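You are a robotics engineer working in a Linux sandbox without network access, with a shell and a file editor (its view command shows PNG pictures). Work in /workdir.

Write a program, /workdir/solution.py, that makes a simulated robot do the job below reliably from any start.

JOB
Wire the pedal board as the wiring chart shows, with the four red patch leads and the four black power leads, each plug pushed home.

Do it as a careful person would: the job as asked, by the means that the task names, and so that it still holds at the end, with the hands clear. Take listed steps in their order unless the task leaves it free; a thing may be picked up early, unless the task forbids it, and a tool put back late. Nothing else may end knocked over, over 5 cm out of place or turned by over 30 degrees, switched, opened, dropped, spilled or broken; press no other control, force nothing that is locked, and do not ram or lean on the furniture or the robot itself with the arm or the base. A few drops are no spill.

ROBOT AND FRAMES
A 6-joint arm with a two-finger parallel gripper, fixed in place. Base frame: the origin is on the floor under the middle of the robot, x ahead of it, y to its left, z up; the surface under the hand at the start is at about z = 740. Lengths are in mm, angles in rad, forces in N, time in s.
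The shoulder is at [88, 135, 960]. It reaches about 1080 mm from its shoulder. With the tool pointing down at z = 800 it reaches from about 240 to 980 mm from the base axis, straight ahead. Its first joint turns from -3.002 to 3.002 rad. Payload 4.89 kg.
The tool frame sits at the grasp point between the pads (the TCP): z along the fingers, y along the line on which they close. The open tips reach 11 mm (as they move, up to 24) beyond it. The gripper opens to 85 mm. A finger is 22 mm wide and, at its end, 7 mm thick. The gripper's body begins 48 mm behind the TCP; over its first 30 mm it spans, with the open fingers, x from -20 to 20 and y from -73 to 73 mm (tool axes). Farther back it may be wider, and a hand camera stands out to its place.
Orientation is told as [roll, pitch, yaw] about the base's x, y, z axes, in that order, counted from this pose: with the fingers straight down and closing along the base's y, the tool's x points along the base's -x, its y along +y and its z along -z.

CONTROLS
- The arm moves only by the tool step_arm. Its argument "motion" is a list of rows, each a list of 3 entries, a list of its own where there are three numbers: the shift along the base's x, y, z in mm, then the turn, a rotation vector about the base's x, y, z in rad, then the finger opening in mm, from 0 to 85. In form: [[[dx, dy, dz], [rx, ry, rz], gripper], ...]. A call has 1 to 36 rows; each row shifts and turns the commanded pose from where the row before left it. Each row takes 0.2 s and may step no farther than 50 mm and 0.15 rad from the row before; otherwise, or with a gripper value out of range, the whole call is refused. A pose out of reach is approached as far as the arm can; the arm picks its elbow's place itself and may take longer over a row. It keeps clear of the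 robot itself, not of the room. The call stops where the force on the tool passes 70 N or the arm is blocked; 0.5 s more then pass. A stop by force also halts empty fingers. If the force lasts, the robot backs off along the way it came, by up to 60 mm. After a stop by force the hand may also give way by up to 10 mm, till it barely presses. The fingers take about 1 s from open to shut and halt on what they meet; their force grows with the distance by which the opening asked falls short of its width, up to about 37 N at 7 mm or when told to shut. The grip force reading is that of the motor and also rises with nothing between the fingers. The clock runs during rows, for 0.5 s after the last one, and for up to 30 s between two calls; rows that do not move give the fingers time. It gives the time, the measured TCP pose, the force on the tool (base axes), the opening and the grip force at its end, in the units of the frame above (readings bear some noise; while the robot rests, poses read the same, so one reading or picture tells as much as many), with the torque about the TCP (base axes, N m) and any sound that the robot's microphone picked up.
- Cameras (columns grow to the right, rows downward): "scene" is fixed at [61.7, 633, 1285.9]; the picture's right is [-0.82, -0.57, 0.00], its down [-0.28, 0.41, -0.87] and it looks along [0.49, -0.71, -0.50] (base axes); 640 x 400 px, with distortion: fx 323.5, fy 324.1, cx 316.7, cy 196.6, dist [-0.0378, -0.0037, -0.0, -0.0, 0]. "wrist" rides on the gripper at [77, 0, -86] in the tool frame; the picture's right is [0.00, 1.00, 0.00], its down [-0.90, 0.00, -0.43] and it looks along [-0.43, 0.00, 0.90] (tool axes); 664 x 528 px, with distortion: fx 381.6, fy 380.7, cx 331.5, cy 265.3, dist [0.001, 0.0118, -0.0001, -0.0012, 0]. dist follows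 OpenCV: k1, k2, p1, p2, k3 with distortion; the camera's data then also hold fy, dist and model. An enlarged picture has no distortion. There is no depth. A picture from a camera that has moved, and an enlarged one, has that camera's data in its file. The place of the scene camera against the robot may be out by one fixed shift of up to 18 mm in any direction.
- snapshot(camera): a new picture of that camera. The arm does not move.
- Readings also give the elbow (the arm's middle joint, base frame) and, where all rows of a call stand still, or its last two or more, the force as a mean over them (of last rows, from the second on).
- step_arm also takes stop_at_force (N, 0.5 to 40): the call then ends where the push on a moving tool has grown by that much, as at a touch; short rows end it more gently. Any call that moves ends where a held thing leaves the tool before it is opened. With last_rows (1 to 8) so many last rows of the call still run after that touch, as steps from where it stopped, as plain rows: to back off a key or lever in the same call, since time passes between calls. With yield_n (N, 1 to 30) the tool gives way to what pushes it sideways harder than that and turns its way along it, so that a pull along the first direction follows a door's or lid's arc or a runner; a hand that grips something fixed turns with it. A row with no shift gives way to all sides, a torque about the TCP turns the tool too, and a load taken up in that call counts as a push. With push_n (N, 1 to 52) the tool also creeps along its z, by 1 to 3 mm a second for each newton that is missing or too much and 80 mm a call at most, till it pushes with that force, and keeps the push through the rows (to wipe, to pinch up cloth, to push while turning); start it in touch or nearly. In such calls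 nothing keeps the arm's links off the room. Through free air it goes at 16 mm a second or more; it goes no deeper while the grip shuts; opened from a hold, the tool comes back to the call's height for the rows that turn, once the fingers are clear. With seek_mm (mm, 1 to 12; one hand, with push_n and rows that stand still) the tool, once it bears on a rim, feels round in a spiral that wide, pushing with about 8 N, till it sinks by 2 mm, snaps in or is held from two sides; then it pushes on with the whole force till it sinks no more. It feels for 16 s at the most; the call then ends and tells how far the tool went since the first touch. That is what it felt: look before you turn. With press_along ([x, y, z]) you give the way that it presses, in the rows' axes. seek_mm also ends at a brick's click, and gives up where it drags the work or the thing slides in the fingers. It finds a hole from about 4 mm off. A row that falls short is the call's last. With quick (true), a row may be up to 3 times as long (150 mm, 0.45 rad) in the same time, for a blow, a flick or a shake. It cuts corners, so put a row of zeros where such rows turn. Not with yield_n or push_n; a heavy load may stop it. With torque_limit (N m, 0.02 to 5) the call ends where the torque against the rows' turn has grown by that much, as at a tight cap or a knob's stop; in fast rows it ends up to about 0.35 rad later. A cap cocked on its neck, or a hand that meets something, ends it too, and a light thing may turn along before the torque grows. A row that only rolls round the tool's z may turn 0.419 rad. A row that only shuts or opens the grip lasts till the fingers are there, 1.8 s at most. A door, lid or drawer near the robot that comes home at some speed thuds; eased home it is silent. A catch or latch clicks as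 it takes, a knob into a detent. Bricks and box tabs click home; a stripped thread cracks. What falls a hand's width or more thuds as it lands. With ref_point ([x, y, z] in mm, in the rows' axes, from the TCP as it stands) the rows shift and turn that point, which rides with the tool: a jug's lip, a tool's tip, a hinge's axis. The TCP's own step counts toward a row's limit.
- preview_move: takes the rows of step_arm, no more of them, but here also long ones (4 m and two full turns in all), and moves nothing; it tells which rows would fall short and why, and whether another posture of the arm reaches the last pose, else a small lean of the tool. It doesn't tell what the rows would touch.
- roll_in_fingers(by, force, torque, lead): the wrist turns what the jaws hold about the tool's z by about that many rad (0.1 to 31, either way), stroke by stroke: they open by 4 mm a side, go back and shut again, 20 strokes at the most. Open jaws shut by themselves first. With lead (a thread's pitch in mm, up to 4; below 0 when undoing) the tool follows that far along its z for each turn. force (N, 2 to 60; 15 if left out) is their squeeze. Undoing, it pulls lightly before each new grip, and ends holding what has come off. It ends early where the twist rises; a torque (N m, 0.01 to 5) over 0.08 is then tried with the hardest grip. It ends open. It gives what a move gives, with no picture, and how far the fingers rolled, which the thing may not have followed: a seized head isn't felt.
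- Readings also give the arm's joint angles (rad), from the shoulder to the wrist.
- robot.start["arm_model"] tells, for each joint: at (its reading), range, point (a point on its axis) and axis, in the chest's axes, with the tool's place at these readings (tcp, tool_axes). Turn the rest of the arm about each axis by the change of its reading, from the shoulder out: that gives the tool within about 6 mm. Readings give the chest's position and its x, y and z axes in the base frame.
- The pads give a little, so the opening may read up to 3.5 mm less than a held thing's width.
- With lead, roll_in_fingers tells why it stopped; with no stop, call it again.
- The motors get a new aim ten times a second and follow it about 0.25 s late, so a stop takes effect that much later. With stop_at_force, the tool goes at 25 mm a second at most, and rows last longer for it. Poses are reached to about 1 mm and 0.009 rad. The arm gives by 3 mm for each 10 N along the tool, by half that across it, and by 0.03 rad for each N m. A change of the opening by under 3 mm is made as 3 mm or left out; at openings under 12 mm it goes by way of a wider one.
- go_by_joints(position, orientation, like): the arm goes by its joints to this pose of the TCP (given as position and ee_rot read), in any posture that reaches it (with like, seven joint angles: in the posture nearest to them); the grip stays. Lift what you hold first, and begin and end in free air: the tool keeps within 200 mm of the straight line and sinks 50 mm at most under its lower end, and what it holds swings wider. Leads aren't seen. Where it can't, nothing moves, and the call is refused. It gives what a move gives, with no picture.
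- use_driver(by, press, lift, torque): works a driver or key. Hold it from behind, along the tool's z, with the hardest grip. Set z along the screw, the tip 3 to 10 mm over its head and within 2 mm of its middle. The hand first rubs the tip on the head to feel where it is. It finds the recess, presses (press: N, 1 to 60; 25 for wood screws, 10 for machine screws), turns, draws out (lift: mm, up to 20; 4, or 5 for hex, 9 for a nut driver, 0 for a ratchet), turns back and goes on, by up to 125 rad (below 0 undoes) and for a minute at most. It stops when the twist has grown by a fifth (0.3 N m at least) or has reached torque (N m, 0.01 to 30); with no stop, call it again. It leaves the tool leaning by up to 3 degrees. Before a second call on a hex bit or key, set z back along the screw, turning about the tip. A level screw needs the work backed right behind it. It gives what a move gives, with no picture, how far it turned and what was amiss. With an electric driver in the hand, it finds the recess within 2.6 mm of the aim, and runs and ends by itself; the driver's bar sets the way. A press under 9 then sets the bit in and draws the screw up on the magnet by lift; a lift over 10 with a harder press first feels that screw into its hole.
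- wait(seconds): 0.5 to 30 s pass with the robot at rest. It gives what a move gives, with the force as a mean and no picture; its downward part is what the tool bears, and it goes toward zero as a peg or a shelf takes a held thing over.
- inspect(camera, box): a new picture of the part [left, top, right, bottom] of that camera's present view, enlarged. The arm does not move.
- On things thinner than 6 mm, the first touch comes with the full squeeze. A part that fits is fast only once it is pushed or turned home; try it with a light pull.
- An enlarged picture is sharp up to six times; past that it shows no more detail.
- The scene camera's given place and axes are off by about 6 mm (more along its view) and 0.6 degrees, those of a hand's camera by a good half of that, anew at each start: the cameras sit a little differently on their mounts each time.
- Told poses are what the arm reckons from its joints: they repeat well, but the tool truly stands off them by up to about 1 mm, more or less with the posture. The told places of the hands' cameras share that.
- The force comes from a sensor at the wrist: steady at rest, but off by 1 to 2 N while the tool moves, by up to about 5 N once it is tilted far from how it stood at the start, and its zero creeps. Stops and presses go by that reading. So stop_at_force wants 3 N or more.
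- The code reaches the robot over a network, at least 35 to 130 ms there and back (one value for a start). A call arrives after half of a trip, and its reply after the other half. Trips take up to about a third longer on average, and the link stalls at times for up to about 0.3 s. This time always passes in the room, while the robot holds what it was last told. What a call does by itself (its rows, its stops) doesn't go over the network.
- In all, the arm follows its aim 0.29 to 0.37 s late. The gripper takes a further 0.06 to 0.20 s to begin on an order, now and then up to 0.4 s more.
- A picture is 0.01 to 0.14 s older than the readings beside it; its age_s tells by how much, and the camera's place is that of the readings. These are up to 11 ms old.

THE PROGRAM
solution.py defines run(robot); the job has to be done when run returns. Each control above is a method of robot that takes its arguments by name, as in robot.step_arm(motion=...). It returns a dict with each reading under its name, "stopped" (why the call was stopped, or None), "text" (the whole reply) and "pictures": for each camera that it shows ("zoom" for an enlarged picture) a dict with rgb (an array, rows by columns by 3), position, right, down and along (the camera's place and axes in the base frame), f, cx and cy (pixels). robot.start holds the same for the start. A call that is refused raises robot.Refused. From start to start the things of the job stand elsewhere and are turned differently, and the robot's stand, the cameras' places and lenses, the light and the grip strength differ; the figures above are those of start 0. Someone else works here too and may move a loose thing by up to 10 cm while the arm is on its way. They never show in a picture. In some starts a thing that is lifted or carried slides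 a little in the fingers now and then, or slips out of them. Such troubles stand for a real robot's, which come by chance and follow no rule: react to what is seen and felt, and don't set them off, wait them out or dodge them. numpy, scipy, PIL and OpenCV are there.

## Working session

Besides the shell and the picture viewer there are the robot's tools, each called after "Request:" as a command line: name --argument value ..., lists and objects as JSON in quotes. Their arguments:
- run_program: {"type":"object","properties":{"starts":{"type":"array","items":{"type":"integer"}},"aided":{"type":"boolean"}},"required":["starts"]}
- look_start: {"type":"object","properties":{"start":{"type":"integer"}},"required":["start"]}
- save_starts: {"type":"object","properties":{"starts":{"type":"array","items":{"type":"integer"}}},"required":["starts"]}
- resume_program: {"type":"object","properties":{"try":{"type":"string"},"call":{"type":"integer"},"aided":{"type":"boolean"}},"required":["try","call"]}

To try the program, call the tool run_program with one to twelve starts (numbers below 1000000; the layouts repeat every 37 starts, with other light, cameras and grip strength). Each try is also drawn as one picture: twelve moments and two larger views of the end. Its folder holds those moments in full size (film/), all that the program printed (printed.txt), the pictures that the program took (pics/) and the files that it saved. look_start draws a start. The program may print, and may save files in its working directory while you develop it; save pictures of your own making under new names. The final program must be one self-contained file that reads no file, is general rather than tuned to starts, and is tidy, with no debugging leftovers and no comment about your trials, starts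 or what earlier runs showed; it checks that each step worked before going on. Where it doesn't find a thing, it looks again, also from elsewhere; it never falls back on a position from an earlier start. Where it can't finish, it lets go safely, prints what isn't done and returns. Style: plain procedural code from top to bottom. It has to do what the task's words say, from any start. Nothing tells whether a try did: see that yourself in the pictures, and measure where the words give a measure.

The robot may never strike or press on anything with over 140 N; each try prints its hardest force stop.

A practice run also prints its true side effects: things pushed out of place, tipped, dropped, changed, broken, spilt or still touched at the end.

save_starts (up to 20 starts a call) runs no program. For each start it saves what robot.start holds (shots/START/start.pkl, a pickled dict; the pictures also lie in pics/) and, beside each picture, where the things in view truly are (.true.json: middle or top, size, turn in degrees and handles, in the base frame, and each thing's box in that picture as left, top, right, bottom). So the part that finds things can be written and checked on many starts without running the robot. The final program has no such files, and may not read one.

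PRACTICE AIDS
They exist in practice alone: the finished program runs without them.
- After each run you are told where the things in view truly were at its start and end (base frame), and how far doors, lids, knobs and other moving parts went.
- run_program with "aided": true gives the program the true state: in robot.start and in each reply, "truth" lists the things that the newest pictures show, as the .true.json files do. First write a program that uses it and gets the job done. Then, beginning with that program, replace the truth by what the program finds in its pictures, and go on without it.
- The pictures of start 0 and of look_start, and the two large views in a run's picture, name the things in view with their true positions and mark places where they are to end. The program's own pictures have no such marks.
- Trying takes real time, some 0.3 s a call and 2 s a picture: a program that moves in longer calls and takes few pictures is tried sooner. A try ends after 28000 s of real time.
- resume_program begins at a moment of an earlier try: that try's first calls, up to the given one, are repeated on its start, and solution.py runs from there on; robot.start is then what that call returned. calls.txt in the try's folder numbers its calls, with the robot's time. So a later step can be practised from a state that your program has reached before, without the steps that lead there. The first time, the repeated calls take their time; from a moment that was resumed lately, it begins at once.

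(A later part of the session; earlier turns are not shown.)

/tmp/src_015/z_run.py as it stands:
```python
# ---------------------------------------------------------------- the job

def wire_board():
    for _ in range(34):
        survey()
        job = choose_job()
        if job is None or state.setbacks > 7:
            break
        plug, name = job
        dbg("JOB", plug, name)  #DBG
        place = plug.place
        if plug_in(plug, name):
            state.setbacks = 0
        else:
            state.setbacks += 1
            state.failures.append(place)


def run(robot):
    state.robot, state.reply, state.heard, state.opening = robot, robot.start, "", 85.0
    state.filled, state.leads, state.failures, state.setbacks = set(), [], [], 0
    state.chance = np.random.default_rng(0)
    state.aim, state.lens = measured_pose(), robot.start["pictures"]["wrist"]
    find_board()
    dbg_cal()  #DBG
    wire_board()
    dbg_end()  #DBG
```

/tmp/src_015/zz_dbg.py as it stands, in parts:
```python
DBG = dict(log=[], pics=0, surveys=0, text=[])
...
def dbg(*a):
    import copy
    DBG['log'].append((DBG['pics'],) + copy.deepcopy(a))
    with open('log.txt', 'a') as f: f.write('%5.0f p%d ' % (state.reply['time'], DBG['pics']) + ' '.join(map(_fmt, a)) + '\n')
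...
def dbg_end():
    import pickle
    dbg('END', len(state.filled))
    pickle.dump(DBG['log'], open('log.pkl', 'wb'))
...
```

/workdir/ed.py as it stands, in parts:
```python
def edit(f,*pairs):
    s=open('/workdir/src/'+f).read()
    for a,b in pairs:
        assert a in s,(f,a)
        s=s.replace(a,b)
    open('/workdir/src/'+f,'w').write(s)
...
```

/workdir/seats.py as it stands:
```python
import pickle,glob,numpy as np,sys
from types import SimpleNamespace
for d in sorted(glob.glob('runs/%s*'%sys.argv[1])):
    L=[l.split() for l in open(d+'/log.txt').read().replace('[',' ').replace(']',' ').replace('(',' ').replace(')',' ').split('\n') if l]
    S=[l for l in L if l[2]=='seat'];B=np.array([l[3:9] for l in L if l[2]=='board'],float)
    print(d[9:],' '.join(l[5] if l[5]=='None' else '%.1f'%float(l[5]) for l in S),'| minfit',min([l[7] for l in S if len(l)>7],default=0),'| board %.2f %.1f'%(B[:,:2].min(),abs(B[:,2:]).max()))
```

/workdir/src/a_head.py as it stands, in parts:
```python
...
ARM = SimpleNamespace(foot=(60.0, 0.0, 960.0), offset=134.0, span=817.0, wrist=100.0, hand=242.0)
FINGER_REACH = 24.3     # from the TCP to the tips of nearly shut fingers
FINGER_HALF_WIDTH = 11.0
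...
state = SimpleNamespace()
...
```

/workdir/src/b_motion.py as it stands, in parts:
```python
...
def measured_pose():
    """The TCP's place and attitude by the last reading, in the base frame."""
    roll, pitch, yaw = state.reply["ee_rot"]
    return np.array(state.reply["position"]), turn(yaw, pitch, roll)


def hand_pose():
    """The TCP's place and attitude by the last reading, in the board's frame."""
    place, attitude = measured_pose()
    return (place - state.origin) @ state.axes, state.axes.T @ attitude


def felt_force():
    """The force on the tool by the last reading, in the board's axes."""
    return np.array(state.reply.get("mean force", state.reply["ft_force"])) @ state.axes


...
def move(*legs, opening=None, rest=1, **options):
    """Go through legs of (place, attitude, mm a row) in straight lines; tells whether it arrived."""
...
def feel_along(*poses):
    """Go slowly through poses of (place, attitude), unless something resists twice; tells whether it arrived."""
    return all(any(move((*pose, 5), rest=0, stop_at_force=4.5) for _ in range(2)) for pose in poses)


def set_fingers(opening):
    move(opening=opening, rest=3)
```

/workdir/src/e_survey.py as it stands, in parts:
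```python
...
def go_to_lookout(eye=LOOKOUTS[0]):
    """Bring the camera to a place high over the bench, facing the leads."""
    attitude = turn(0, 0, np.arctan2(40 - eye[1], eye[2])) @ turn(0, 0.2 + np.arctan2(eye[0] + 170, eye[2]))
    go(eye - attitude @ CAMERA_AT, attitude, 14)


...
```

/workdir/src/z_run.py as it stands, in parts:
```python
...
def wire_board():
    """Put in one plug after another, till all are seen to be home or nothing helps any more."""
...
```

```bash
cd /workdir && cat src/i_hand.py src/z_run.py src/zz_dbg.py build.sh exp.sh
```

```text
# ---------------------------------------------------------------- handling a plug

def let_go(radius):
    """Open the fingers a little and draw them up out of the leads, working free of any loop that catches."""
    set_fingers(min(max(2 * radius, state.reply["width"]) + 2 * FINGER_PLAY, 85))
    place, attitude = hand_pose()
    clear = place + max(110 - place[2], 0) * attitude[:, 2]
    feel_along((clear, attitude))
    for attempt in range(10):
        x, y, z = hand_pose()[0]
        if feel_along(([min(x, -60), max(y, 0.8 * y), max(z, 200)], attitude)):
            return
        dbg("NOTE", "CAUGHT"); dbg("caught", hand_pose()[0], felt_force())  #DBG
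        place = hand_pose()[0] + (15 + 4 * attempt) * heading(2.4 * attempt) - 20 * UP
        feel_along(([min(place[0], -45), place[1], max(place[2], z - 20, 90)], attitude))
    raise Trouble("the hand is caught in a lead")


def come_down(grasp):
    """Bring the open fingers astride a lead, by way of the grasp's entry; tells whether they got there."""
    attitude, entry = grasp.attitude, grasp.place + grasp.entry
    slack = max(0.5 * (grasp.point[2] - grasp.floor), 1.2)
    move((entry + (95 - entry[2]) * attitude[:, 2], attitude, 45), rest=0,
         opening=max(2 * (grasp.radius + FINGER_PLAY), 13))
    stopped = not move((entry + 8 * attitude[:, 2], attitude, 5), (entry, attitude, 2), stop_at_force=4)
    short = hand_pose()[0][2] - entry[2]
    dbg("down", grasp.tilt, grasp.entry, hand_pose()[0] - entry, felt_force(), state.reply["stopped"] is not None)  #DBG
    if short > slack or not grasp.entry.any():
        return short <= slack
    lift = (short + 0.5) * stopped * UP
    if not feel_along((entry + lift, attitude), (grasp.place + grasp.entry * UP + lift, attitude)):
        return False
    if grasp.entry[2]:
        move((grasp.place, attitude, 2), stop_at_force=5)
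        dbg("down2", hand_pose()[0] - grasp.place, felt_force(), state.reply["stopped"] is not None)  #DBG
    return hand_pose()[0][2] - grasp.place[2] <= slack + 0.5


def grip(grasp):
    """Shut the fingers on a lead; tells whether they hold just what was meant."""
    if come_down(grasp):
        set_fingers(0)
        dbg("grip", state.reply["width"], state.reply["grip_force"], felt_force())  #DBG
        if abs(state.reply["width"] - 2 * grasp.radius) < 1.3:
            return True
    let_go(grasp.radius)
    return False


def in_hand(plug):
    """A gripped plug's place and axes in the hand's frame; the fingers have centred it."""
    place, attitude = hand_pose()
    axis = heading(plug.yaw, plug.pitch) @ attitude
    return ((plug.place - place) @ attitude * [1, 0, 1],
            turn(0 if axis[0] > 0 else np.pi, -np.arcsin(axis[2])))


def hand_for(held, place, yaw=0.0):
    """The hand's place and attitude that put a held plug level at a place; far out it rolls toward the arm."""
    for roll in np.arange(0, -0.5, -0.03):
        attitude = turn(yaw, 0, roll) @ held[1].T
        if in_reach(place - attitude @ held[0] + [5, 0, 0], attitude):
            break
    return place - attitude @ held[0], attitude


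def carry(plug, grasp, held, place, yaw=0.0):
    """Draw a gripped plug out from under what lies over it and bring it to a place; tells whether it got there."""
    shape, balls = SHAPES[plug.kind], other_balls(plug)
    start, attitude = hand_pose()
    axes = turn(plug.yaw)
    entry = (grasp.point + grasp.entry - plug.place) @ axes
    ahead, aside, _ = ((balls[:, :3] - plug.place) @ axes).T
    over = (np.abs(aside - entry[1]) < shape.radius + balls[:, 3]) & (ahead > entry[0]) & (ahead < shape.pin + 8)
    back = max((shape.pin + 5 + balls[:, 3] - ahead)[over].max(initial=0),
               (plug.place + axes @ [shape.pin, entry[1], 0])[0] + 9)
    clear = start + axes @ [-back, entry[1], 1]
    end, facing = hand_for(held, place, yaw)
    width = state.reply["width"]
    arrived = feel_along((clear, attitude), ([*clear[:2], max(end[2], clear[2])], attitude), (end, facing))
    dbg("carried", back, arrived, state.reply["width"], felt_force(), state.reply["stopped"])  #DBG
    return arrived and state.reply["width"] > width - 1.5


def lay_down(plug, held, spot=None):
    """Set a held plug down on a spot of the bench, by default a clear one near by, and let it go."""
    here, attitude = hand_pose()
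    if state.reply["width"] > 2:
        axis = attitude @ held[1][:, 0]
        plug.place, plug.yaw, plug.pitch = here + attitude @ held[0], np.arctan2(axis[1], axis[0]), 0.0
        spot = spot or free_spot(plug)
        place, attitude = hand_for(held, spot.place, spot.yaw)
        if not feel_along(([*place[:2], max(here[2], place[2])], attitude)):
            here, attitude = hand_pose()
            place[:2] = here[:2]
        feel_along((place + 0.7 * UP, attitude))
    let_go(SHAPES[plug.kind].radius)


def move_aside(plug):
    """Take a hemmed-in plug wherever it can be got at, and lay it down in the clear."""
    shape, grasp = SHAPES[plug.kind], best_light_grasp(plug)
    by_cable = grasp.radius == shape.cable_radius
    pull = grasp.point - along_plug(plug, -shape.hold)
    spot = free_spot(plug, pull / np.linalg.norm(pull) if by_cable else None)
    dbg("aside", plug, grasp.point, grasp.radius, grasp.floor, spot)  #DBG
    if not grip(grasp):
        return
    if by_cable:
        place, attitude = hand_pose()
        feel_along((place + [*(spot.place - plug.place)[:2], 4], attitude))
        let_go(grasp.radius)
        return
    balls, held = other_balls(plug), in_hand(plug)
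    way = np.linspace(plug_balls(plug), plug_balls(spot), 12).reshape(-1, 1, 4)
    near = np.linalg.norm(way[..., :2] - balls[:, :2], axis=2).min(0) < 22
    height = min(balls[near, 2:].sum(1).max(initial=0) + shape.radius + 3, CARRY_HEIGHT)
    arrived = carry(plug, grasp, held, np.r_[spot.place[:2], height], spot.yaw)
    lay_down(plug, held, spot if arrived else None)


def enter_socket(held, name):
    """Bring the pin of a held plug into a socket; gives the hand's pose for the plug at home, or None."""
    pin, dip = shape_for(name).pin, shape_for(name).dip
    home, attitude = hand_for(held, socket_place(name) + dip * UP)
    state.heard = ""
    feel_along((home - [pin + 4, 0, 0], attitude))
    dbg("before", hand_pose()[0] - home, felt_force(), state.reply["stopped"] is not None)  #DBG
    move((home - [pin - 5, 0, 0], attitude, 1.5), stop_at_force=5)
    if hand_pose()[0][0] < home[0] - pin + 3.5:
        dbg("rim", hand_pose()[0] - home, felt_force())  #DBG
        move(rest=3, push_n=16, seek_mm=5, press_along=state.axes[:, 0].tolist())
        state.aim = measured_pose()
        dbg("seek", hand_pose()[0] - home, felt_force(), state.heard, state.reply["stopped"])  #DBG
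        if hand_pose()[0][0] < home[0] - pin + 4 and "snap" not in state.heard:
            feel_along((home - [pin + 8, 0, 0], attitude), (home - [pin + 8, 0, SOCKET_HEIGHT - CARRY_HEIGHT], attitude))
            return None
        home[1:] = hand_pose()[0][1:]
    return home, attitude


def push_home(name, home, attitude):
    """Push a held plug on till it snaps in, and let go; if it binds, back off and push at a slightly other angle."""
    shape = shape_for(name)
    for force, lift, pitch in ((20, 0, 0), (22, 0.3, 0), (24, 0.6, 0.02), (27, -0.6, -0.015), (32, 0.8, 0)):
        if "snap" in state.heard:
            break
        start, facing = max(hand_pose()[0][0] - home[0] - 5, 4 - shape.pin), turn(0, pitch) @ attitude
        move((home + [start, 0, lift], facing, 3), (home + [force / 3, 0, lift], facing, 4),
             rest=2, stop_at_force=force)
        dbg("push", name, hand_pose()[0] - home, felt_force(), state.reply["torque"], state.heard, state.reply["stopped"] is not None)  #DBG
        home[1:] = hand_pose()[0][1:]
    move((hand_pose()[0] + [6, 0, 0], attitude, 2), rest=2)    # the arm's give turns this into about 20 N
    dbg("pressed", hand_pose()[0] - home, felt_force(), state.heard)  #DBG
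    move((*hand_pose(), 5))
    state.filled.add(name)
    state.unsure = "snap" not in state.heard
    state.heard = ""
    let_go(shape.radius)


def plug_in(plug, name):
    """Put a loose plug into a socket, or failing that make it easier to get at."""
    found = look_closely(plug)
    if found is None:
        return
    plug.place, plug.yaw, plug.pitch = found.place, found.yaw, found.pitch
    grasp, crowded = best_firm_grasp(plug, other_balls(plug))
    dbg("crowded", crowded)  #DBG
    state.tried_firmly = crowded < min(1.5 + state.setbacks, 5) and not (state.tried_firmly and failures_at(plug))
    if not state.tried_firmly:
        neighbour = loose_neighbour(plug) if failures_at(plug) % 3 == 1 else None
        move_aside(neighbour or plug)
    elif grip(grasp):
        held = in_hand(plug)
        before = np.array([-SHAPES[plug.kind].pin - 6, SOCKETS[name][1], CARRY_HEIGHT])
        home = carry(plug, grasp, held, before) and enter_socket(held, name)
        if home:
            push_home(name, *home)
        else:
            lay_down(plug, held)


def mark_empty(name):
    state.filled.discard(name)
    state.wired.discard(frozenset((name, MATES[name])))


def unplug(name):
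    """Pull the plug out of a socket and lay it down."""
    plug = next((plug for lead in state.leads for plug in lead.plugs if plug.socket == name), seated_plug(name))
    dbg("NOTE", "UNPLUG " + name)  #DBG
    if grip(firm_grasp(plug)):
        held, (place, attitude) = in_hand(plug), hand_pose()
        place[0] -= SHAPES[plug.kind].pin + 8
        if not move((place, attitude, 3), stop_at_force=25):
            let_go(SHAPES[plug.kind].radius)
            return
        mark_empty(name)
        plug.socket = None
        feel_along((place + (CARRY_HEIGHT - SOCKET_HEIGHT) * UP, attitude))
        lay_down(plug, held)


def check_seats():
    """Look closely at the sockets, and push on any plug that stands out; tells whether all were seen to be home."""
    gaps, station = {}, -np.inf
    for name in sorted(MATES, key=lambda name: SOCKETS[name][1]):
        if SOCKETS[name][1] > station + 36:
            station = np.clip(SOCKETS[name][1] + 32, -165, 300)
            go([-55, station, 140], turn(0, -0.15), 14)
        gap = see_seat(name)
        if gap is None:
            mark_empty(name)
        else:
            gaps[name] = gap
            state.filled.add(name)
    state.unsure, state.heard = False, ""
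    proud = {}
    for name, gap in gaps.items():
        near = sorted(gaps, key=lambda other: abs(SOCKETS[other][1] - SOCKETS[name][1]))[1:5]
        usual = np.median([gaps[other] for other in near] + [0.0])
        if gap - usual > min(0.8 + 0.4 * state.pushed_again.count(name), 1.6):
            proud[name] = gap - usual
    for name, gap in proud.items():
        dbg("NOTE", "GAP %s %.1f" % (name, gap))  #DBG
        if grip(firm_grasp(seated_plug(name, gap))):
            place, attitude = hand_pose()
            state.heard = "snap" if gap < 1.5 else ""    # so near home it is past the snap already
            push_home(name, place + [gap - HOME_DEPTH, 0, 0.4], attitude)
            state.pushed_again.append(name)
    return len(gaps) == len(MATES) and not proud


# ---------------------------------------------------------------- the job

def doubtful_sockets():
    """Filled sockets whose lead has never been seen to run to the right place, and might not."""
    doubtful = []
    for kind in SHAPES:
        links = [link for link in CHART if SOCKETS[link[0]][0] == kind and frozenset(link) not in state.wired]
        if len(links) > 1 or not state.filled.issuperset(sum(links, ())):
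            doubtful += [name for link in links for name in link if name in state.filled]
    return doubtful


def wire_board():
    """Put in one plug after another, till all are seen to be home or nothing helps any more."""
    for _ in range(80):
        survey()
        job, filled = choose_job(), set(state.filled)
        if job and not state.unsure and "pop" not in state.heard:
            place = job[0].place
            dbg("JOB", *job)  #DBG
            plug_in(*job)
            state.failures += [place] * (job[1] not in state.filled)
        else:
            all_home = check_seats()
            doubtful = doubtful_sockets()
            if all_home and not doubtful:
                return
            if doubtful and not job and state.filled == filled:
                unplug(state.chance.choice(doubtful))
        state.setbacks = 0 if state.filled > filled else state.setbacks + 1
        if state.setbacks > 14:
            break
    raise Trouble("no way was found to go on")


def run(robot):
    state.robot, state.reply, state.lens = robot, robot.start, robot.start["pictures"]["wrist"]
    state.aim, state.opening, state.heard = measured_pose(), 85.0, ""
    state.filled, state.wired, state.pushed_again = set(), set(), []
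    state.unsure = state.tried_firmly = False
    state.leads, state.pedal_tops, state.failures, state.setbacks = [], [], [], 0
    state.chance = np.random.default_rng(0)
    try:
        find_board()
        dbg_cal()  #DBG
        wire_board()
        print("All eight leads are wired as the chart shows, each plug home.")
    except (Trouble, robot.Refused) as trouble:
        left = [" - ".join(link) for link in CHART if frozenset(link) not in state.wired]
        print(f"Stopped: {trouble}. Not wired: {', '.join(left) or 'none'}.")
    dbg_end()  #DBG
    go_to_lookout()




DBG = dict(log=[], pics=0, surveys=0, text=[])
def _fmt(a):
    if isinstance(a, SimpleNamespace) and hasattr(a, 'yaw'): return '<%s %s y%.2f p%.2f %s>' % (a.kind, np.round(a.place, 1), a.yaw, a.pitch, a.socket or '')
    if isinstance(a, np.ndarray): return np.array2string(a, precision=2, suppress_small=True) if a.size < 9 else '..'
    if isinstance(a, (float, np.floating)): return '%.2f' % a
    if isinstance(a, (tuple, list)): return '(' + ' '.join(map(_fmt, a)) + ')'
    if isinstance(a, SimpleNamespace): return '.'
    return str(a)
def dbg(*a):
    import copy
    DBG['log'].append((DBG['pics'],) + copy.deepcopy(a))
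    with open('log.txt', 'a') as f: f.write('%5.0f p%d ' % (state.reply['time'], DBG['pics']) + ' '.join(map(_fmt, a)) + '\n')
def dbg_cal():
    import pickle
    pickle.dump((state.origin, state.axes, state.mount), open('cal.pkl', 'wb')); dbg('cal', state.origin, state.mount)
def dbg_survey(maps, leads):
    import pickle
    dbg('SURVEY', DBG['surveys'], len(leads), [round(l.misfit) for l in leads], SimpleNamespace(leads=leads, old=state.leads, filled=state.filled, colour=state.bench_colour, edge=state.front_edge))
    cv2.imwrite('s%02d.jpg' % DBG['surveys'], draw_survey(maps, leads)[..., ::-1]); DBG['surveys'] += 1
    pickle.dump(DBG['log'], open('log.pkl', 'wb'))
def dbg_end():
    import pickle
    dbg('END', len(state.filled))
    pickle.dump(DBG['log'], open('log.pkl', 'wb'))
_enlarged = enlarged
def enlarged(box):
    DBG['pics'] += 1
    return _enlarged(box)
def draw_survey(maps,leads,sc=1.0):
    im=np.clip(maps['rgb']*(100/state.bench_colour[0]),0,255).astype(np.uint8)[::-1,::-1].copy()
    if sc!=1: im=cv2.resize(im,None,fx=sc,fy=sc,interpolation=cv2.INTER_CUBIC)
    eye=maps['eye']
    def px(P):
        P=np.atleast_2d(P);q=eye[:2]+(P[:,:2]-eye[:2])*((eye[2]-5)/(eye[2]-P[:,2]))[:,None]
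        return np.round(np.column_stack([MAP_Y[-1]-q[:,1],MAP_X[-1]-q[:,0]])*sc*16).astype(np.int32)
    cols=[(0,255,255),(255,255,0),(0,255,0),(255,0,255)]
    for k,l in enumerate(leads):
        c=cols[k%4]
        for q in px(l.cable): cv2.circle(im,tuple(q),10,c,-1,cv2.LINE_AA,4)
        q=px(l.cable[len(l.cable)//2])[0]//16
        cv2.putText(im,'%.0f'%getattr(l,'misfit',0),(q[0]-5,q[1]+15),0,.4,c)
        for p in l.plugs:
            sh=SHAPES[p.kind];q=px(along_plug(p,np.array([-sh.body,0])))
            cv2.line(im,tuple(q[0]),tuple(q[1]),c,1,cv2.LINE_AA,4)
            if hasattr(p,'likeness'):cv2.putText(im,'%.0f'%(100*p.likeness),(q[1][0]//16+6,q[1][1]//16),0,.35,(255,255,255))
    return im[int(30*sc):int(-30*sc),int(90*sc):int(-110*sc)]
#!/bin/bash
cd /workdir
if [ "$1" = final ]; then cat src/[a-z]_*.py | grep -v '#DBG' > solution.py; else cat src/[a-z]_*.py src/zz_dbg.py > solution.py; fi
python -c "import ast;ast.parse(open('solution.py').read())"; wc -l solution.py; date
#!/bin/bash
# usage: exp.sh rundir expfile  -> solution.py = sources (without z_run) + dbg + experiment with calibration of rundir
cd /workdir
python - "$1" "$2" <<'PY'
import sys,glob,pickle
o,a,m=pickle.load(open(sys.argv[1]+'/cal.pkl','rb'))
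s=''.join(open(f).read() for f in sorted(glob.glob('src/[a-y]_*.py')))+open('src/zz_dbg.py').read()
s+='''
def setup(robot):
    state.robot, state.reply, state.heard = robot, robot.start, ""
    state.filled, state.leads, state.wired, state.pedal_tops = set(), [], set(), []
    state.aim = measured_pose(); state.lens=snapshot()
    state.failures, state.setbacks, state.chance = [], 0, np.random.default_rng(0)
    state.origin,state.axes,state.mount=np.array(%r),np.array(%r),np.array(%r)
    np.set_printoptions(precision=2,suppress=True,linewidth=160)
'''%(o.tolist(),a.tolist(),m.tolist())
s+=open(sys.argv[2]).read()
open('solution.py','w').write(s)
PY
```

```bash
cd /workdir && python seats.py 023; for s in 11 16 17 18; do echo == $s; tail -n 70 runs/023_start$s/log.txt | grep -v ' seat ' | cut -c1-200 | tail -n 22; done
```

```text
start11 1.0 0.0 1.5 1.8 1.8 1.2 1.0 1.2 1.5 1.5 1.5 1.5 1.5 1.2 1.5 1.8 0.5 1.2 1.0 1.2 1.0 0.8 1.0 1.0 1.0 1.0 1.2 1.2 1.2 1.2 1.2 1.2 | minfit 0.58 | board 0.95 2.3
start13 1.0 0.2 1.2 0.5 1.0 1.0 1.2 0.8 1.0 1.2 1.2 1.2 1.5 1.8 1.5 1.5 | minfit 0.58 | board 0.96 1.9
start14 2.0 1.8 1.5 1.2 1.2 1.2 1.0 1.2 1.5 1.0 1.2 1.0 1.2 1.0 1.2 0.8 | minfit 0.58 | board 0.97 0.8
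start15 1.2 1.0 1.0 1.2 1.5 1.0 1.0 1.2 0.8 1.0 1.2 1.0 1.5 1.5 1.5 1.8 | minfit 0.55 | board 0.98 1.1
start16 0.8 1.0 0.8 0.2 -0.8 0.8 0.0 0.5 0.8 0.8 0.5 0.5 0.8 1.0 0.8 1.5 0.5 0.2 0.2 0.5 0.8 0.5 0.5 0.5 0.5 0.5 0.5 0.8 0.8 1.0 1.0 1.0 | minfit 0.55 | board 0.96 1.1
start17 1.2 1.5 1.2 1.2 0.0 1.5 1.5 1.2 1.2 1.2 1.5 1.5 1.2 1.5 1.5 1.5 1.2 1.5 1.5 1.2 1.8 1.0 1.0 0.8 1.2 1.0 1.2 1.2 1.5 1.8 1.5 1.5 | minfit 0.60 | board 0.95 0.5
start18 1.0 1.2 1.2 1.5 1.2 1.2 1.5 1.5 1.5 0.2 1.8 1.5 1.5 2.0 1.5 1.8 1.5 1.2 1.2 1.2 1.2 1.2 1.2 1.5 1.2 1.2 1.8 1.2 1.2 1.8 1.5 1.5 | minfit 0.50 | board 0.95 0.6
start19 1.8 1.8 1.8 1.8 1.5 1.0 1.5 1.2 1.2 1.2 1.8 1.8 1.5 1.8 1.5 1.5 | minfit 0.55 | board 0.95 0.6
start6 1.2 1.2 0.8 1.5 1.0 0.5 0.2 0.5 1.0 0.8 1.0 0.5 0.8 0.8 0.8 0.2 | minfit 0.56 | board 0.96 1.1
== 11
  746 p64 down 0.00 [0. 0. 0.] [-0.92 -0.02  0.72] [0.3  0.19 0.1 ] False
  747 p64 grip 13.90 31.70 [0.57 0.01 0.36]
  754 p64 carried 0.00 True 13.90 [ 1.21  0.27 -0.7 ] None
  756 p64 before [-34.04  -0.84  -0.27] [ 0.8  -0.02  0.1 ] False
  761 p64 push AMP IN [ 1.49 -0.05 -0.17] [-15.61  -1.46   1.8 ] (-0.12 0.24 -0.10) snap False
  762 p64 pressed [ 1.59 -0.    0.  ] [-18.51  -0.08   2.59] snap
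  776 p64 board (0.99 0.97) [0.76 0.01] [ 0.33 -0.17]
  776 p66 SURVEY 16 8 (4 6 4 4 9 11 11 9) .
  792 p82 NOTE GAP DRIVE OUT 1.5
  798 p82 down 0.04 [0. 0. 0.] [ 0.2  -0.12 -0.05] [0.81 0.38 0.1 ] False
  800 p82 grip 13.90 31.30 [0.69 0.16 0.08]
  802 p82 push DRIVE OUT [ 1.49 -0.24  0.1 ] [-13.07   5.44   1.52] (0.00 0.28 0.11)  False
  804 p82 push DRIVE OUT [1.49 0.   0.  ] [-14.05   5.18   0.31] (0.05 0.26 0.16)  False
  807 p82 push DRIVE OUT [ 1.79 -0.01  0.5 ] [-16.3    5.3    0.74] (0.03 0.27 0.15)  False
  810 p82 push DRIVE OUT [ 1.6  0.3 -0.9] [-18.85   6.22   0.55] (0.11 0.52 0.21)  False
  813 p82 push DRIVE OUT [ 3.29 -0.54  0.7 ] [-20.47   5.71   0.24] (0.00 0.44 0.19)  False
  814 p82 pressed [ 3.29  0.   -0.1 ] [-17.22   5.56   0.  ] 
  828 p82 board (0.97 0.95) [ 2.29 -0.37] [ 0.64 -0.58]
  828 p82 NOTE BOARDMOVED
  829 p82 board (0.98 0.98) [0.02 0.23] [0.08 0.  ]
  829 p84 SURVEY 17 8 (4 6 4 4 10 11 10 9) .
  846 p100 END 16
== 16
  743 p64 close <red [-78.  389.7   7. ] y0.96 p0.00 > <red [-79.3 389.1   7.2] y0.95 p-0.01 > 0.83
  743 p64 crowded -30.00
  750 p64 down 0.00 [0. 0. 0.] [0.33 0.11 0.03] [ 0.38  0.61 -0.7 ] False
  751 p64 grip 13.70 28.70 [ 0.09  0.72 -0.44]
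  758 p64 carried 0.00 True 13.70 [-0.22  0.69 -0.2 ] None
  760 p64 before [-33.61   0.68   0.79] [0.47 0.82 0.7 ] False
  765 p64 push AMP IN [ 1.52  0.38 -0.21] [-17.06  -0.1    1.95] (-0.07 0.02 0.02) snap True
  767 p64 pressed [ 1.52 -0.1  -0.1 ] [-21.02   1.02   3.48] snap
  780 p64 board (0.98 0.98) [-0.11 -0.08] [0.14 0.08]
  780 p66 SURVEY 16 8 (3 5 4 8 10 12 10 14) .
  795 p82 NOTE GAP PHASE OUT 1.5
  803 p82 down 0.00 [0. 0. 0.] [-0.59  0.17  0.3 ] [-0.22  0.79  0.8 ] False
  805 p82 grip 14.10 28.70 [-0.09  1.03  0.97]
  808 p82 push PHASE OUT [ 1.1  -0.05 -0.3 ] [-14.75   3.55   0.47] (0.03 0.20 0.08)  False
  810 p82 push PHASE OUT [1.1 0.  0. ] [-16.07   3.96   0.75] (0.00 0.23 0.06)  False
  812 p82 push PHASE OUT [1.6  0.02 0.8 ] [-19.35   4.97   1.54] (-0.02 0.24 0.06)  False
  815 p82 push PHASE OUT [ 1.1  -0.02 -1.  ] [-22.54   4.83   1.19] (0.08 0.51 0.11)  False
  818 p82 push PHASE OUT [ 1.41 -0.09  0.4 ] [-26.23   4.32   0.14] (0.06 0.36 0.09)  False
  820 p82 pressed [ 1.4  0.1 -0.2] [-17.52   2.16   0.67] 
  833 p82 board (0.97 0.96) [0.02 0.  ] [0.25 0.22]
  833 p84 SURVEY 17 8 (3 5 4 9 10 12 10 14) .
  849 p100 END 16
== 17
  703 p60 push DELAY OUT [1.47 0.21 0.45] [-17.48   0.76   3.64] (0.14 0.08 0.06) snap False
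  704 p60 pressed [1.57 0.   0.  ] [-20.58   0.18   4.15] snap
  717 p60 board (0.96 0.97) [ 0.48 -0.02] [ 0.31 -0.06]
  717 p62 SURVEY 15 8 (4 4 3 4 8 10 9 8) .
  717 p62 JOB <red [-86.  382.6   7. ] y0.99 p0.00 > AMP IN
  724 p64 close <red [-86.  382.6   7. ] y0.99 p0.00 > <red [-86.5 381.4   7.1] y0.99 p-0.00 > 0.88
  724 p64 crowded -30.00
  731 p64 down 0.00 [0. 0. 0.] [ 0.51 -0.24 -0.24] [ 0.44 -1.69  0.2 ] False
  732 p64 grip 13.60 42.10 [ 0.35 -1.66  0.27]
  739 p64 carried 0.00 True 14.00 [-0.16 -1.5  -0.2 ] None
  741 p64 before [-34.2   -0.01  -0.23] [-0.76 -1.52 -0.1 ] False
  746 p64 push AMP IN [ 1.41  0.23 -0.43] [-18.78  -1.02   2.88] (0.18 0.07 0.05) snap False
  748 p64 pressed [1.41 0.   0.  ] [-22.93  -1.25   3.65] snap
  761 p64 board (0.97 0.97) [ 0.44 -0.1 ] [ 0.3  -0.08]
  761 p66 SURVEY 16 8 (3 5 4 4 8 10 10 8) .
  776 p82 NOTE GAP PHASE OUT 1.2
  782 p82 down 0.00 [0. 0. 0.] [0.05 0.23 0.16] [-0.26 -1.71  0.1 ] False
  784 p82 grip 14.00 42.60 [-0.44 -1.37 -0.01]
  785 p82 pressed [ 1.35 -0.16 -0.2 ] [-11.74   0.85   1.3 ] snap
  798 p82 board (0.96 0.98) [0.37 0.04] [ 0.13 -0.04]
  798 p84 SURVEY 17 8 (3 5 4 4 8 10 9 7) .
  813 p100 END 16
== 18
  704 p60 push DELAY OUT [ 1.82 -0.38 -1.03] [-14.4   -0.79  -1.06] (-0.02 0.31 -0.05) snap False
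  705 p60 pressed [1.82 0.   0.  ] [-18.87   0.02   1.45] snap
  718 p60 board (0.98 0.98) [0.22 0.08] [0.07 0.03]
  718 p62 SURVEY 15 8 (5 4 3 4 12 16 11 13) .
  718 p62 JOB <red [-82.1 396.6   7. ] y1.01 p0.00 > AMP IN
  725 p64 close <red [-82.1 396.6   7. ] y1.01 p0.00 > <red [-83.2 394.6   7.3] y1.00 p-0.00 > 0.85
  725 p64 crowded -30.00
  732 p64 down 0.00 [0. 0. 0.] [-0.05  0.27  0.03] [-0.8 -0.   0. ] False
  734 p64 grip 14.00 35.00 [-0.78 -0.2   0.17]
  741 p64 carried 0.00 True 14.00 [-0.2  0.2 -0.6] None
  742 p64 before [-33.71   0.54   0.08] [ 0.2 -0.4 -0.2] False
  748 p64 push AMP IN [ 1.79 -0.08 -0.52] [-15.48  -2.42   1.09] (-0.04 0.16 -0.05) snap False
  749 p64 pressed [ 1.99 -0.1   0.  ] [-19.9   -1.63   1.94] snap
  762 p64 board (0.95 0.96) [0.2  0.58] [0.18 0.27]
  762 p66 SURVEY 16 8 (4 5 4 4 13 15 12 14) .
  777 p82 NOTE GAP CHORUS IN 1.2
  784 p82 down 0.00 [0. 0. 0.] [ 0.02 -0.39  0.02] [ 0.7 -0.9 -0.5] False
  785 p82 grip 14.00 34.90 [ 0.07 -1.   -0.38]
  787 p82 pressed [ 1.05  0.2  -0.2 ] [-14.51   0.02   1.6 ] snap
  800 p82 board (0.97 0.98) [0.07 0.25] [0.04 0.06]
  800 p84 SURVEY 17 8 (4 6 4 4 13 15 12 14) .
  814 p100 END 16
```

```bash
cd /workdir && ls runs/023_start11 runs/023_start11/film; cat seats.py pushes.py summ.py; cat runs/023_start11/printed.txt
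```

```text
runs/023_start11:
cal.pkl
calls.txt
film
film.png
log.pkl
log.txt
pics
printed.txt
s00.jpg
s01.jpg
s02.jpg
s03.jpg
s04.jpg
s05.jpg
s06.jpg
s07.jpg
s08.jpg
s09.jpg
s10.jpg
s11.jpg
s12.jpg
s13.jpg
s14.jpg
s15.jpg
s16.jpg
s17.jpg
solution.py

runs/023_start11/film:
00_0s.png
01_46s.png
02_71s.png
03_109s.png
04_154s.png
05_194s.png
06_277s.png
07_350s.png
08_485s.png
09_670s.png
10_745s.png
11_849s.png
import pickle,glob,numpy as np,sys
from types import SimpleNamespace
for d in sorted(glob.glob('runs/%s*'%sys.argv[1])):
    L=[l.split() for l in open(d+'/log.txt').read().replace('[',' ').replace(']',' ').replace('(',' ').replace(')',' ').split('\n') if l]
    S=[l for l in L if l[2]=='seat'];B=np.array([l[3:9] for l in L if l[2]=='board'],float)
    print(d[9:],' '.join(l[5] if l[5]=='None' else '%.1f'%float(l[5]) for l in S),'| minfit',min([l[7] for l in S if len(l)>7],default=0),'| board %.2f %.1f'%(B[:,:2].min(),abs(B[:,2:]).max()))
import pickle,glob,numpy as np,sys
from types import SimpleNamespace
for d in sorted(sum([glob.glob('runs/%s'%a) for a in sys.argv[1:]],[])):
    log=pickle.load(open(d+'/log.pkl','rb'));o=''
    for e in log:
        if e[1]=='JOB': n=e[3]
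        elif e[1]=='before':o+='\n  %-10s'%n
        elif e[1]=='rim': o+=' rim%.1f'%e[2][0]
        elif e[1]=='seek': o+=' seek(%.1f %.1f %.1f)%s'%(*e[2],'*' if 'snap' in e[4] else '')
        elif e[1]=='push': o+=' (%.1f %.1f %.1f)[%.0f %.0f %.0f]%s'%(*e[3],*e[4],'*' if 'snap' in e[6] else '')
        elif e[1]=='pressed': o+=' P%.1f[%.0f %.0f %.0f]'%(e[2][0],*e[3])
    print(d,o)
import sys,glob,pickle,numpy as np,os
from types import SimpleNamespace
# one line per run: for each job  survey#:socket + flags
for d in sorted(sum([glob.glob('runs/%s*'%a) for a in sys.argv[1:]],[]),key=lambda d:(d[:8],int(d.split('start')[1]))):
    if not os.path.exists(d+'/log.pkl'): print(d,'no log');continue
    log=pickle.load(open(d+'/log.pkl','rb'));o='';n=0
    for e in log:
        k=e[1]
        if k=='SURVEY':
            n=e[2]
            if e[3]!=8:o+=' [%d:%dleads]'%(n,e[3])
        elif k=='JOB': a,b=e[3].split();o+=' %d:%s%s'%(n,a[:2].title(),b[0])
        elif k=='close' and e[4]<.45:o+='/fit%.2f'%e[4]
        elif k=='aside':o+='/ASIDE'+('c' if e[4]<2.6 else '')
        elif k=='down':
            if np.any(e[3]):o+='/SIDE' if e[3][2] else '/sw'
            if e[4][2]>2.2:o+='/blk%.0f'%e[4][2]
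        elif k=='grip' and not(11<e[2]<12 or 13.3<e[2]<14.3):o+='/w%.1f'%e[2]
        elif k=='carried' and (not e[3] or e[4]<2):o+='/CARRY%s'%('drop' if e[4]<9 else 'stop')
        elif k=='seek':o+='/s'+('' if 'snap' in e[4] else '%.0f'%e[2][0])
        elif k=='push':o+='+' if 'snap' in e[6] else '-'
        elif k=='END':o+=' END%d'%e[2]
        elif k=='NOTE':o+='/'+str(e[2])
    p=open(d+'/printed.txt').read().strip()[-200:]
    print(d[5:],o,'OK' if p.startswith('All eight') else '| '+p)
All eight leads are wired as the chart shows, each plug home.
```

```bash
cd /workdir && python pushes.py 023_start11 023_start13 023_start16 023_start17 023_start18 | grep -v -e SUPPLY -e 9V
```

```text
runs/023_start11 
  CHORUS OUT (1.9 -0.1 -0.6)[-16 1 2]* P2.0[-19 1 3]
  DELAY IN   (-0.4 -0.2 0.2)[-21 3 3]* P-0.4[-21 3 3]
  PHASE OUT  (1.2 -0.1 -0.4)[-15 4 1]* P1.3[-18 4 1]
  CHORUS IN  (1.4 -0.3 -0.4)[-17 2 2]* P1.5[-18 2 2]
  PHASE IN   (1.5 -0.1 -0.4)[-15 3 0]* P1.5[-18 4 0]
  DRIVE OUT  (-4.6 -0.1 -1.0)[11 -3 -2] (0.2 0.2 0.3)[-10 2 -2]* P0.2[-5 -0 -2]
  DELAY OUT  (1.6 -0.2 -0.2)[-15 2 -0]* P1.6[-18 2 2]
  AMP IN     (1.5 -0.1 -0.2)[-16 -1 2]* P1.6[-19 -0 3] (1.5 -0.2 0.1)[-13 5 2] (1.5 0.0 0.0)[-14 5 0] (1.8 -0.0 0.5)[-16 5 1] (1.6 0.3 -0.9)[-19 6 1] (3.3 -0.5 0.7)[-20 6 0] P3.3[-17 6 0]
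runs/023_start13 
  PHASE OUT  (1.3 -0.3 -0.8)[-16 4 -0]* P1.3[-17 4 -0]
  CHORUS IN  (1.1 0.2 -0.7)[-16 2 -2]* P1.1[-19 2 0]
  CHORUS OUT (1.8 -0.0 -0.6)[-15 1 -1]* P1.8[-18 2 1]
  DELAY IN   (2.3 -0.0 -0.7)[-13 2 -3]* P2.4[-19 2 -0]
  PHASE IN   (-4.0 0.2 -0.8)[11 -1 -3] (0.0 -0.4 0.5)[-9 2 -3] (0.2 -0.1 0.3)[-12 4 -3] (1.7 -0.0 -0.3)[-10 4 -3]* P1.9[-6 2 -3]
  DRIVE OUT  (-4.8 -0.0 -1.1)[11 -4 -5] (-1.5 -0.2 0.2)[11 -2 -4] (-0.2 -0.5 0.2)[-10 4 -2] (2.0 0.3 -0.4)[-9 4 -2] (3.0 -0.1 0.3)[-9 3 -2]* P3.0[-6 3 -2]
  AMP IN     (2.1 -0.0 -0.8)[-16 1 -3]* P2.2[-21 3 0]
  DELAY OUT  (1.0 0.4 -0.1)[-17 2 1]* P1.1[-19 1 1]
runs/023_start16 
  PHASE IN   (1.8 -0.0 -0.5)[-16 3 2]* P1.8[-18 3 2]
  DRIVE OUT  (1.6 -0.1 -0.6)[-14 4 -0]* P1.8[-19 6 2]
  CHORUS OUT (1.8 -0.1 -0.6)[-14 1 -0]* P2.0[-20 3 3]
  DELAY IN   (2.0 0.0 -0.5)[-15 1 1]* P2.2[-20 2 2]
  PHASE OUT  (-4.0 0.2 -1.0)[10 -3 -1] (0.9 -0.3 0.4)[-10 -0 -1]* P1.0[-9 1 -0]
  CHORUS IN  (3.3 -0.4 -0.8)[-11 1 -0] (4.0 0.2 -0.3)[-10 2 1]* P5.3[-14 4 2]
  DELAY OUT  (1.2 0.2 -0.8)[-16 1 -0]* P1.3[-20 1 2]
  AMP IN     (1.5 0.4 -0.2)[-17 -0 2]* P1.5[-21 1 3] (1.1 -0.1 -0.3)[-15 4 0] (1.1 0.0 0.0)[-16 4 1] (1.6 0.0 0.8)[-19 5 2] (1.1 -0.0 -1.0)[-23 5 1] (1.4 -0.1 0.4)[-26 4 0] P1.4[-18 2 1]
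runs/023_start17 
  PHASE IN   (0.6 0.0 0.2)[-18 4 2]* P0.6[-18 4 2]
  DRIVE OUT  (1.3 0.2 -0.6)[-15 7 -1]* P1.3[-17 6 0]
  PHASE OUT  (-4.2 0.2 -0.9)[10 -2 -3] (1.1 -0.2 0.6)[-11 1 -2]* P1.1[-10 1 -2]
  CHORUS IN  (-5.5 -0.1 -0.5)[10 -2 -3] (0.8 0.3 0.0)[-10 2 -1]* P0.8[-9 2 1]
  CHORUS OUT (1.8 -0.0 -0.6)[-18 1 1]* P1.8[-22 1 2]
  DELAY IN   (1.3 0.5 -0.4)[-20 2 2]* P1.4[-23 1 2]
  DELAY OUT  (1.5 0.2 0.4)[-17 1 4]* P1.6[-21 0 4]
  AMP IN     (1.4 0.2 -0.4)[-19 -1 3]* P1.4[-23 -1 4] P1.4[-12 1 1]
runs/023_start18 
  CHORUS IN  rim-27.1 seek(-8.1 -0.8 -0.9) (-3.4 0.3 -1.3)[13 0 -4] (0.1 0.2 0.4)[-10 2 -2] (-0.4 -0.2 0.6)[-15 2 -2] (2.0 0.1 -0.8)[-10 1 -2]* P2.1[-5 1 -3]
  PHASE OUT  rim-26.9 seek(-9.1 -0.4 -0.0) (1.3 -0.1 -0.6)[-17 2 -1]* P1.3[-18 2 1]
  CHORUS OUT (1.8 -0.1 -1.0)[-15 -1 -2]* P2.0[-19 1 1]
  DELAY IN   (2.0 -0.4 -0.9)[-15 -0 -1]* P2.1[-19 0 2]
  PHASE IN   (1.1 -0.6 -0.6)[-15 1 2]* P1.2[-17 3 2]
  DRIVE OUT  (1.1 -0.3 -0.1)[-17 2 0]* P1.2[-18 3 1]
  DELAY OUT  (1.8 -0.4 -1.0)[-14 -1 -1]* P1.8[-19 0 1]
  AMP IN     (1.8 -0.1 -0.5)[-15 -2 1]* P2.0[-20 -2 2] P1.0[-15 0 2]
```

View /workdir/runs/023_start16/film.png

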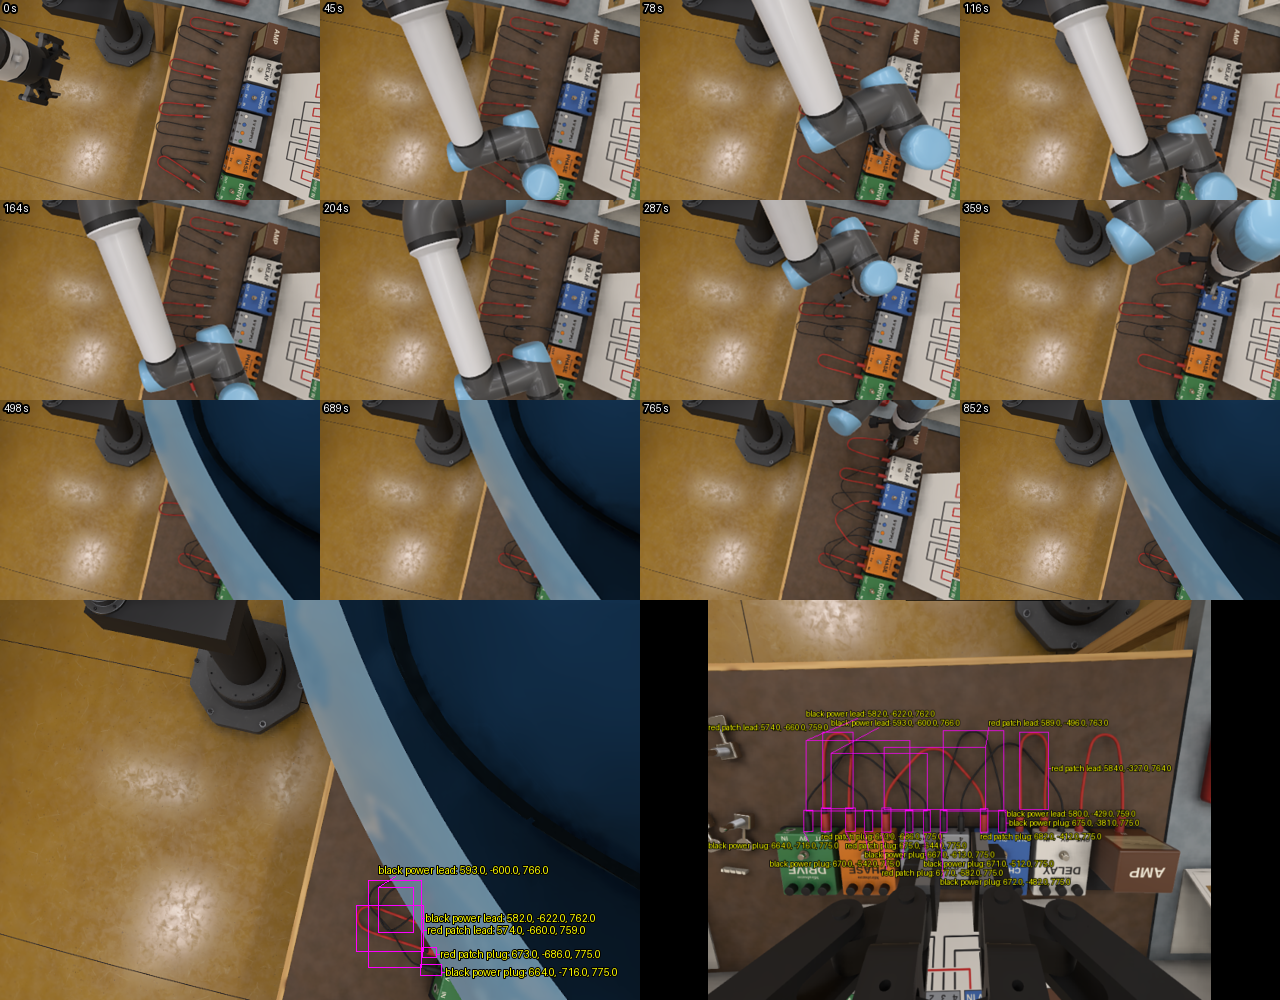

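```bash
cd /workdir && grep -h ' push ' runs/023_start1[1378]/log.txt | grep True | cut -c1-150; python - <<'EOF'
from ed import *
edit('src/a_head.py',('FINGER_REACH = 24.3 ','GIVE = 0.3              # how far the arm gives for each newton with which it pushes a plug\nFINGER_REACH = 24.3 '))
edit('src/i_hand.py',
('''        move((home + [start, 0, lift], facing, 3), (home + [force / 3, 0, lift], facing, 4),
             rest=2, stop_at_force=force)
''','''        if not move((home + [start, 0, lift], facing, 3), (home + [0.7 + GIVE * force, 0, lift], facing, 4),
                    rest=2, stop_at_force=force):
            dbg("stopped", hand_pose()[0] - home, felt_force())  #DBG
            recover_aim()
'''),
('''    move((hand_pose()[0] + [6, 0, 0], attitude, 2), rest=2)    # the arm's give turns this into about 20 N
''','''    move((hand_pose()[0] + [GIVE * 20, 0, 0], attitude, 2), rest=2)
'''),
('''def push_home(name''','''def recover_aim():
    """After a push that was stopped, work out where the arm aims from the force that it still bears."""
    move(rest=2)
    place, attitude = measured_pose()
    state.aim = place - GIVE * felt_force()[0] * state.axes[:, 0], attitude


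def push_home(name'''),
('''            state.heard = "snap" if gap < 1.5 else ""    # so near home it is past the snap already
''','''            past_snap = gap < 2.2 and name not in state.pushed_again
            state.heard = "snap" if past_snap else ""
'''))
edit('src/z_run.py',
('''def run(robot):''','''def stand_clear():
    """Set down whatever is still held, and lift the hand away without pulling at anything."""
    (x, y, z), attitude = hand_pose()
    if state.opening == 0:
        feel_along(([x, y, FINGER_REACH + 3], attitude))
        set_fingers(20)
    feel_along(([x, y, max(z, 200)], attitude))


def run(robot):'''),
('''        wire_board()
        print''','''        wire_board()
        go_to_lookout()
        print'''),
('''        left = [" - "''','''        stand_clear()
        left = [" - "'''),
('''    dbg_end()  #DBG
    go_to_lookout()
''','''    dbg_end()  #DBG
'''))
EOF
./build.sh
```

```text
  199 p16 push DELAY IN [-0.44 -0.24  0.22] [-21.41   2.64   3.23] (0.00 0.05 0.00) snap True
  576 p48 push DRIVE OUT [-4.6  -0.11 -0.99] [10.83 -3.25 -2.2 ] (-0.06 -0.06 -0.15)  True
  498 p44 push PHASE IN [-4.05  0.16 -0.82] [11.08 -1.12 -3.3 ] (-0.01 0.01 -0.03)  True
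  549 p48 push DRIVE OUT [-4.77 -0.03 -1.11] [11.33 -3.52 -4.8 ] (-0.03 0.00 -0.11)  True
  551 p48 push DRIVE OUT [-1.48 -0.16  0.2 ] [10.97 -1.52 -3.8 ] (-0.02 -0.07 -0.06)  True
  740 p64 push DELAY OUT [ 1.05  0.38 -0.11] [-17.27   2.21   0.89] (-0.08 0.04 0.02) snap True
  297 p24 push PHASE 9V [ 0.71  1.44 -2.6 ] [-18.11   5.56  -2.68] (0.17 -0.03 0.01) snap True
  342 p28 push PHASE OUT [-4.16  0.25 -0.91] [10.05 -1.84 -3.1 ] (0.11 -0.10 -0.04)  True
  387 p32 push CHORUS IN [-5.5  -0.13 -0.54] [ 9.65 -1.85 -3.  ] (0.13 -0.03 0.00)  True
  566 p48 push DELAY IN [ 1.29  0.47 -0.36] [-19.89   1.52   1.62] (0.12 0.01 0.04) snap True
  153 p12 push CHORUS IN [-3.4   0.31 -1.3 ] [13.1   0.13 -3.7 ] (0.10 -0.02 0.00)  True
1264 solution.py
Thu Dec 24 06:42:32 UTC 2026Traceback (most recent call last):
  File "<stdin>", line 2, in <module>
  File "/workdir/ed.py", line 2, in edit
    s=open('/workdir/src/'+f).read()
      ~~~~^^^^^^^^^^^^^^^^^^^
FileNotFoundError: [Errno 2] No such file or directory: '/workdir/src/src/a_head.py'
```

```bash
cd /workdir && python - <<'EOF'
from ed import *
edit('a_head.py',('FINGER_REACH = 24.3 ','GIVE = 0.3              # how far the arm gives for each newton with which it pushes a plug\nFINGER_REACH = 24.3 '))
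edit('i_hand.py',
('''        move((home + [start, 0, lift], facing, 3), (home + [force / 3, 0, lift], facing, 4),
             rest=2, stop_at_force=force)
''','''        if not move((home + [start, 0, lift], facing, 3), (home + [0.7 + GIVE * force, 0, lift], facing, 4),
                    rest=2, stop_at_force=force):
            dbg("stopped", hand_pose()[0] - home, felt_force(), state.reply["stopped"])  #DBG
            recover_aim()
'''),
('''    move((hand_pose()[0] + [6, 0, 0], attitude, 2), rest=2)    # the arm's give turns this into about 20 N
''','''    move((hand_pose()[0] + [GIVE * 20, 0, 0], attitude, 2), rest=2)
'''),
('''def push_home(name''','''def recover_aim():
    """After a push that was stopped, work out where the arm aims from the force that it still bears."""
    move(rest=2)
    place, attitude = measured_pose()
    state.aim = place - GIVE * felt_force()[0] * state.axes[:, 0], attitude


def push_home(name'''),
('''            state.heard = "snap" if gap < 1.5 else ""    # so near home it is past the snap already
''','''            past_snap = gap < 2.2 and name not in state.pushed_again
            state.heard = "snap" if past_snap else ""
'''))
edit('z_run.py',
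('''def run(robot):''','''def stand_clear():
    """Set down whatever is still held, and lift the hand away without pulling at anything."""
    (x, y, z), attitude = hand_pose()
    if state.opening == 0:
        feel_along(([x, y, FINGER_REACH + 3], attitude))
        set_fingers(20)
    feel_along(([x, y, max(z, 200)], attitude))


def run(robot):'''),
('''        wire_board()
        print''','''        wire_board()
        go_to_lookout()
        print'''),
('''        left = [" - "''','''        stand_clear()
        left = [" - "'''),
('''    dbg_end()  #DBG
    go_to_lookout()
''','''    dbg_end()  #DBG
'''))
EOF
./build.sh
```

```text
1285 solution.py
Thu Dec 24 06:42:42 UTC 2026
```

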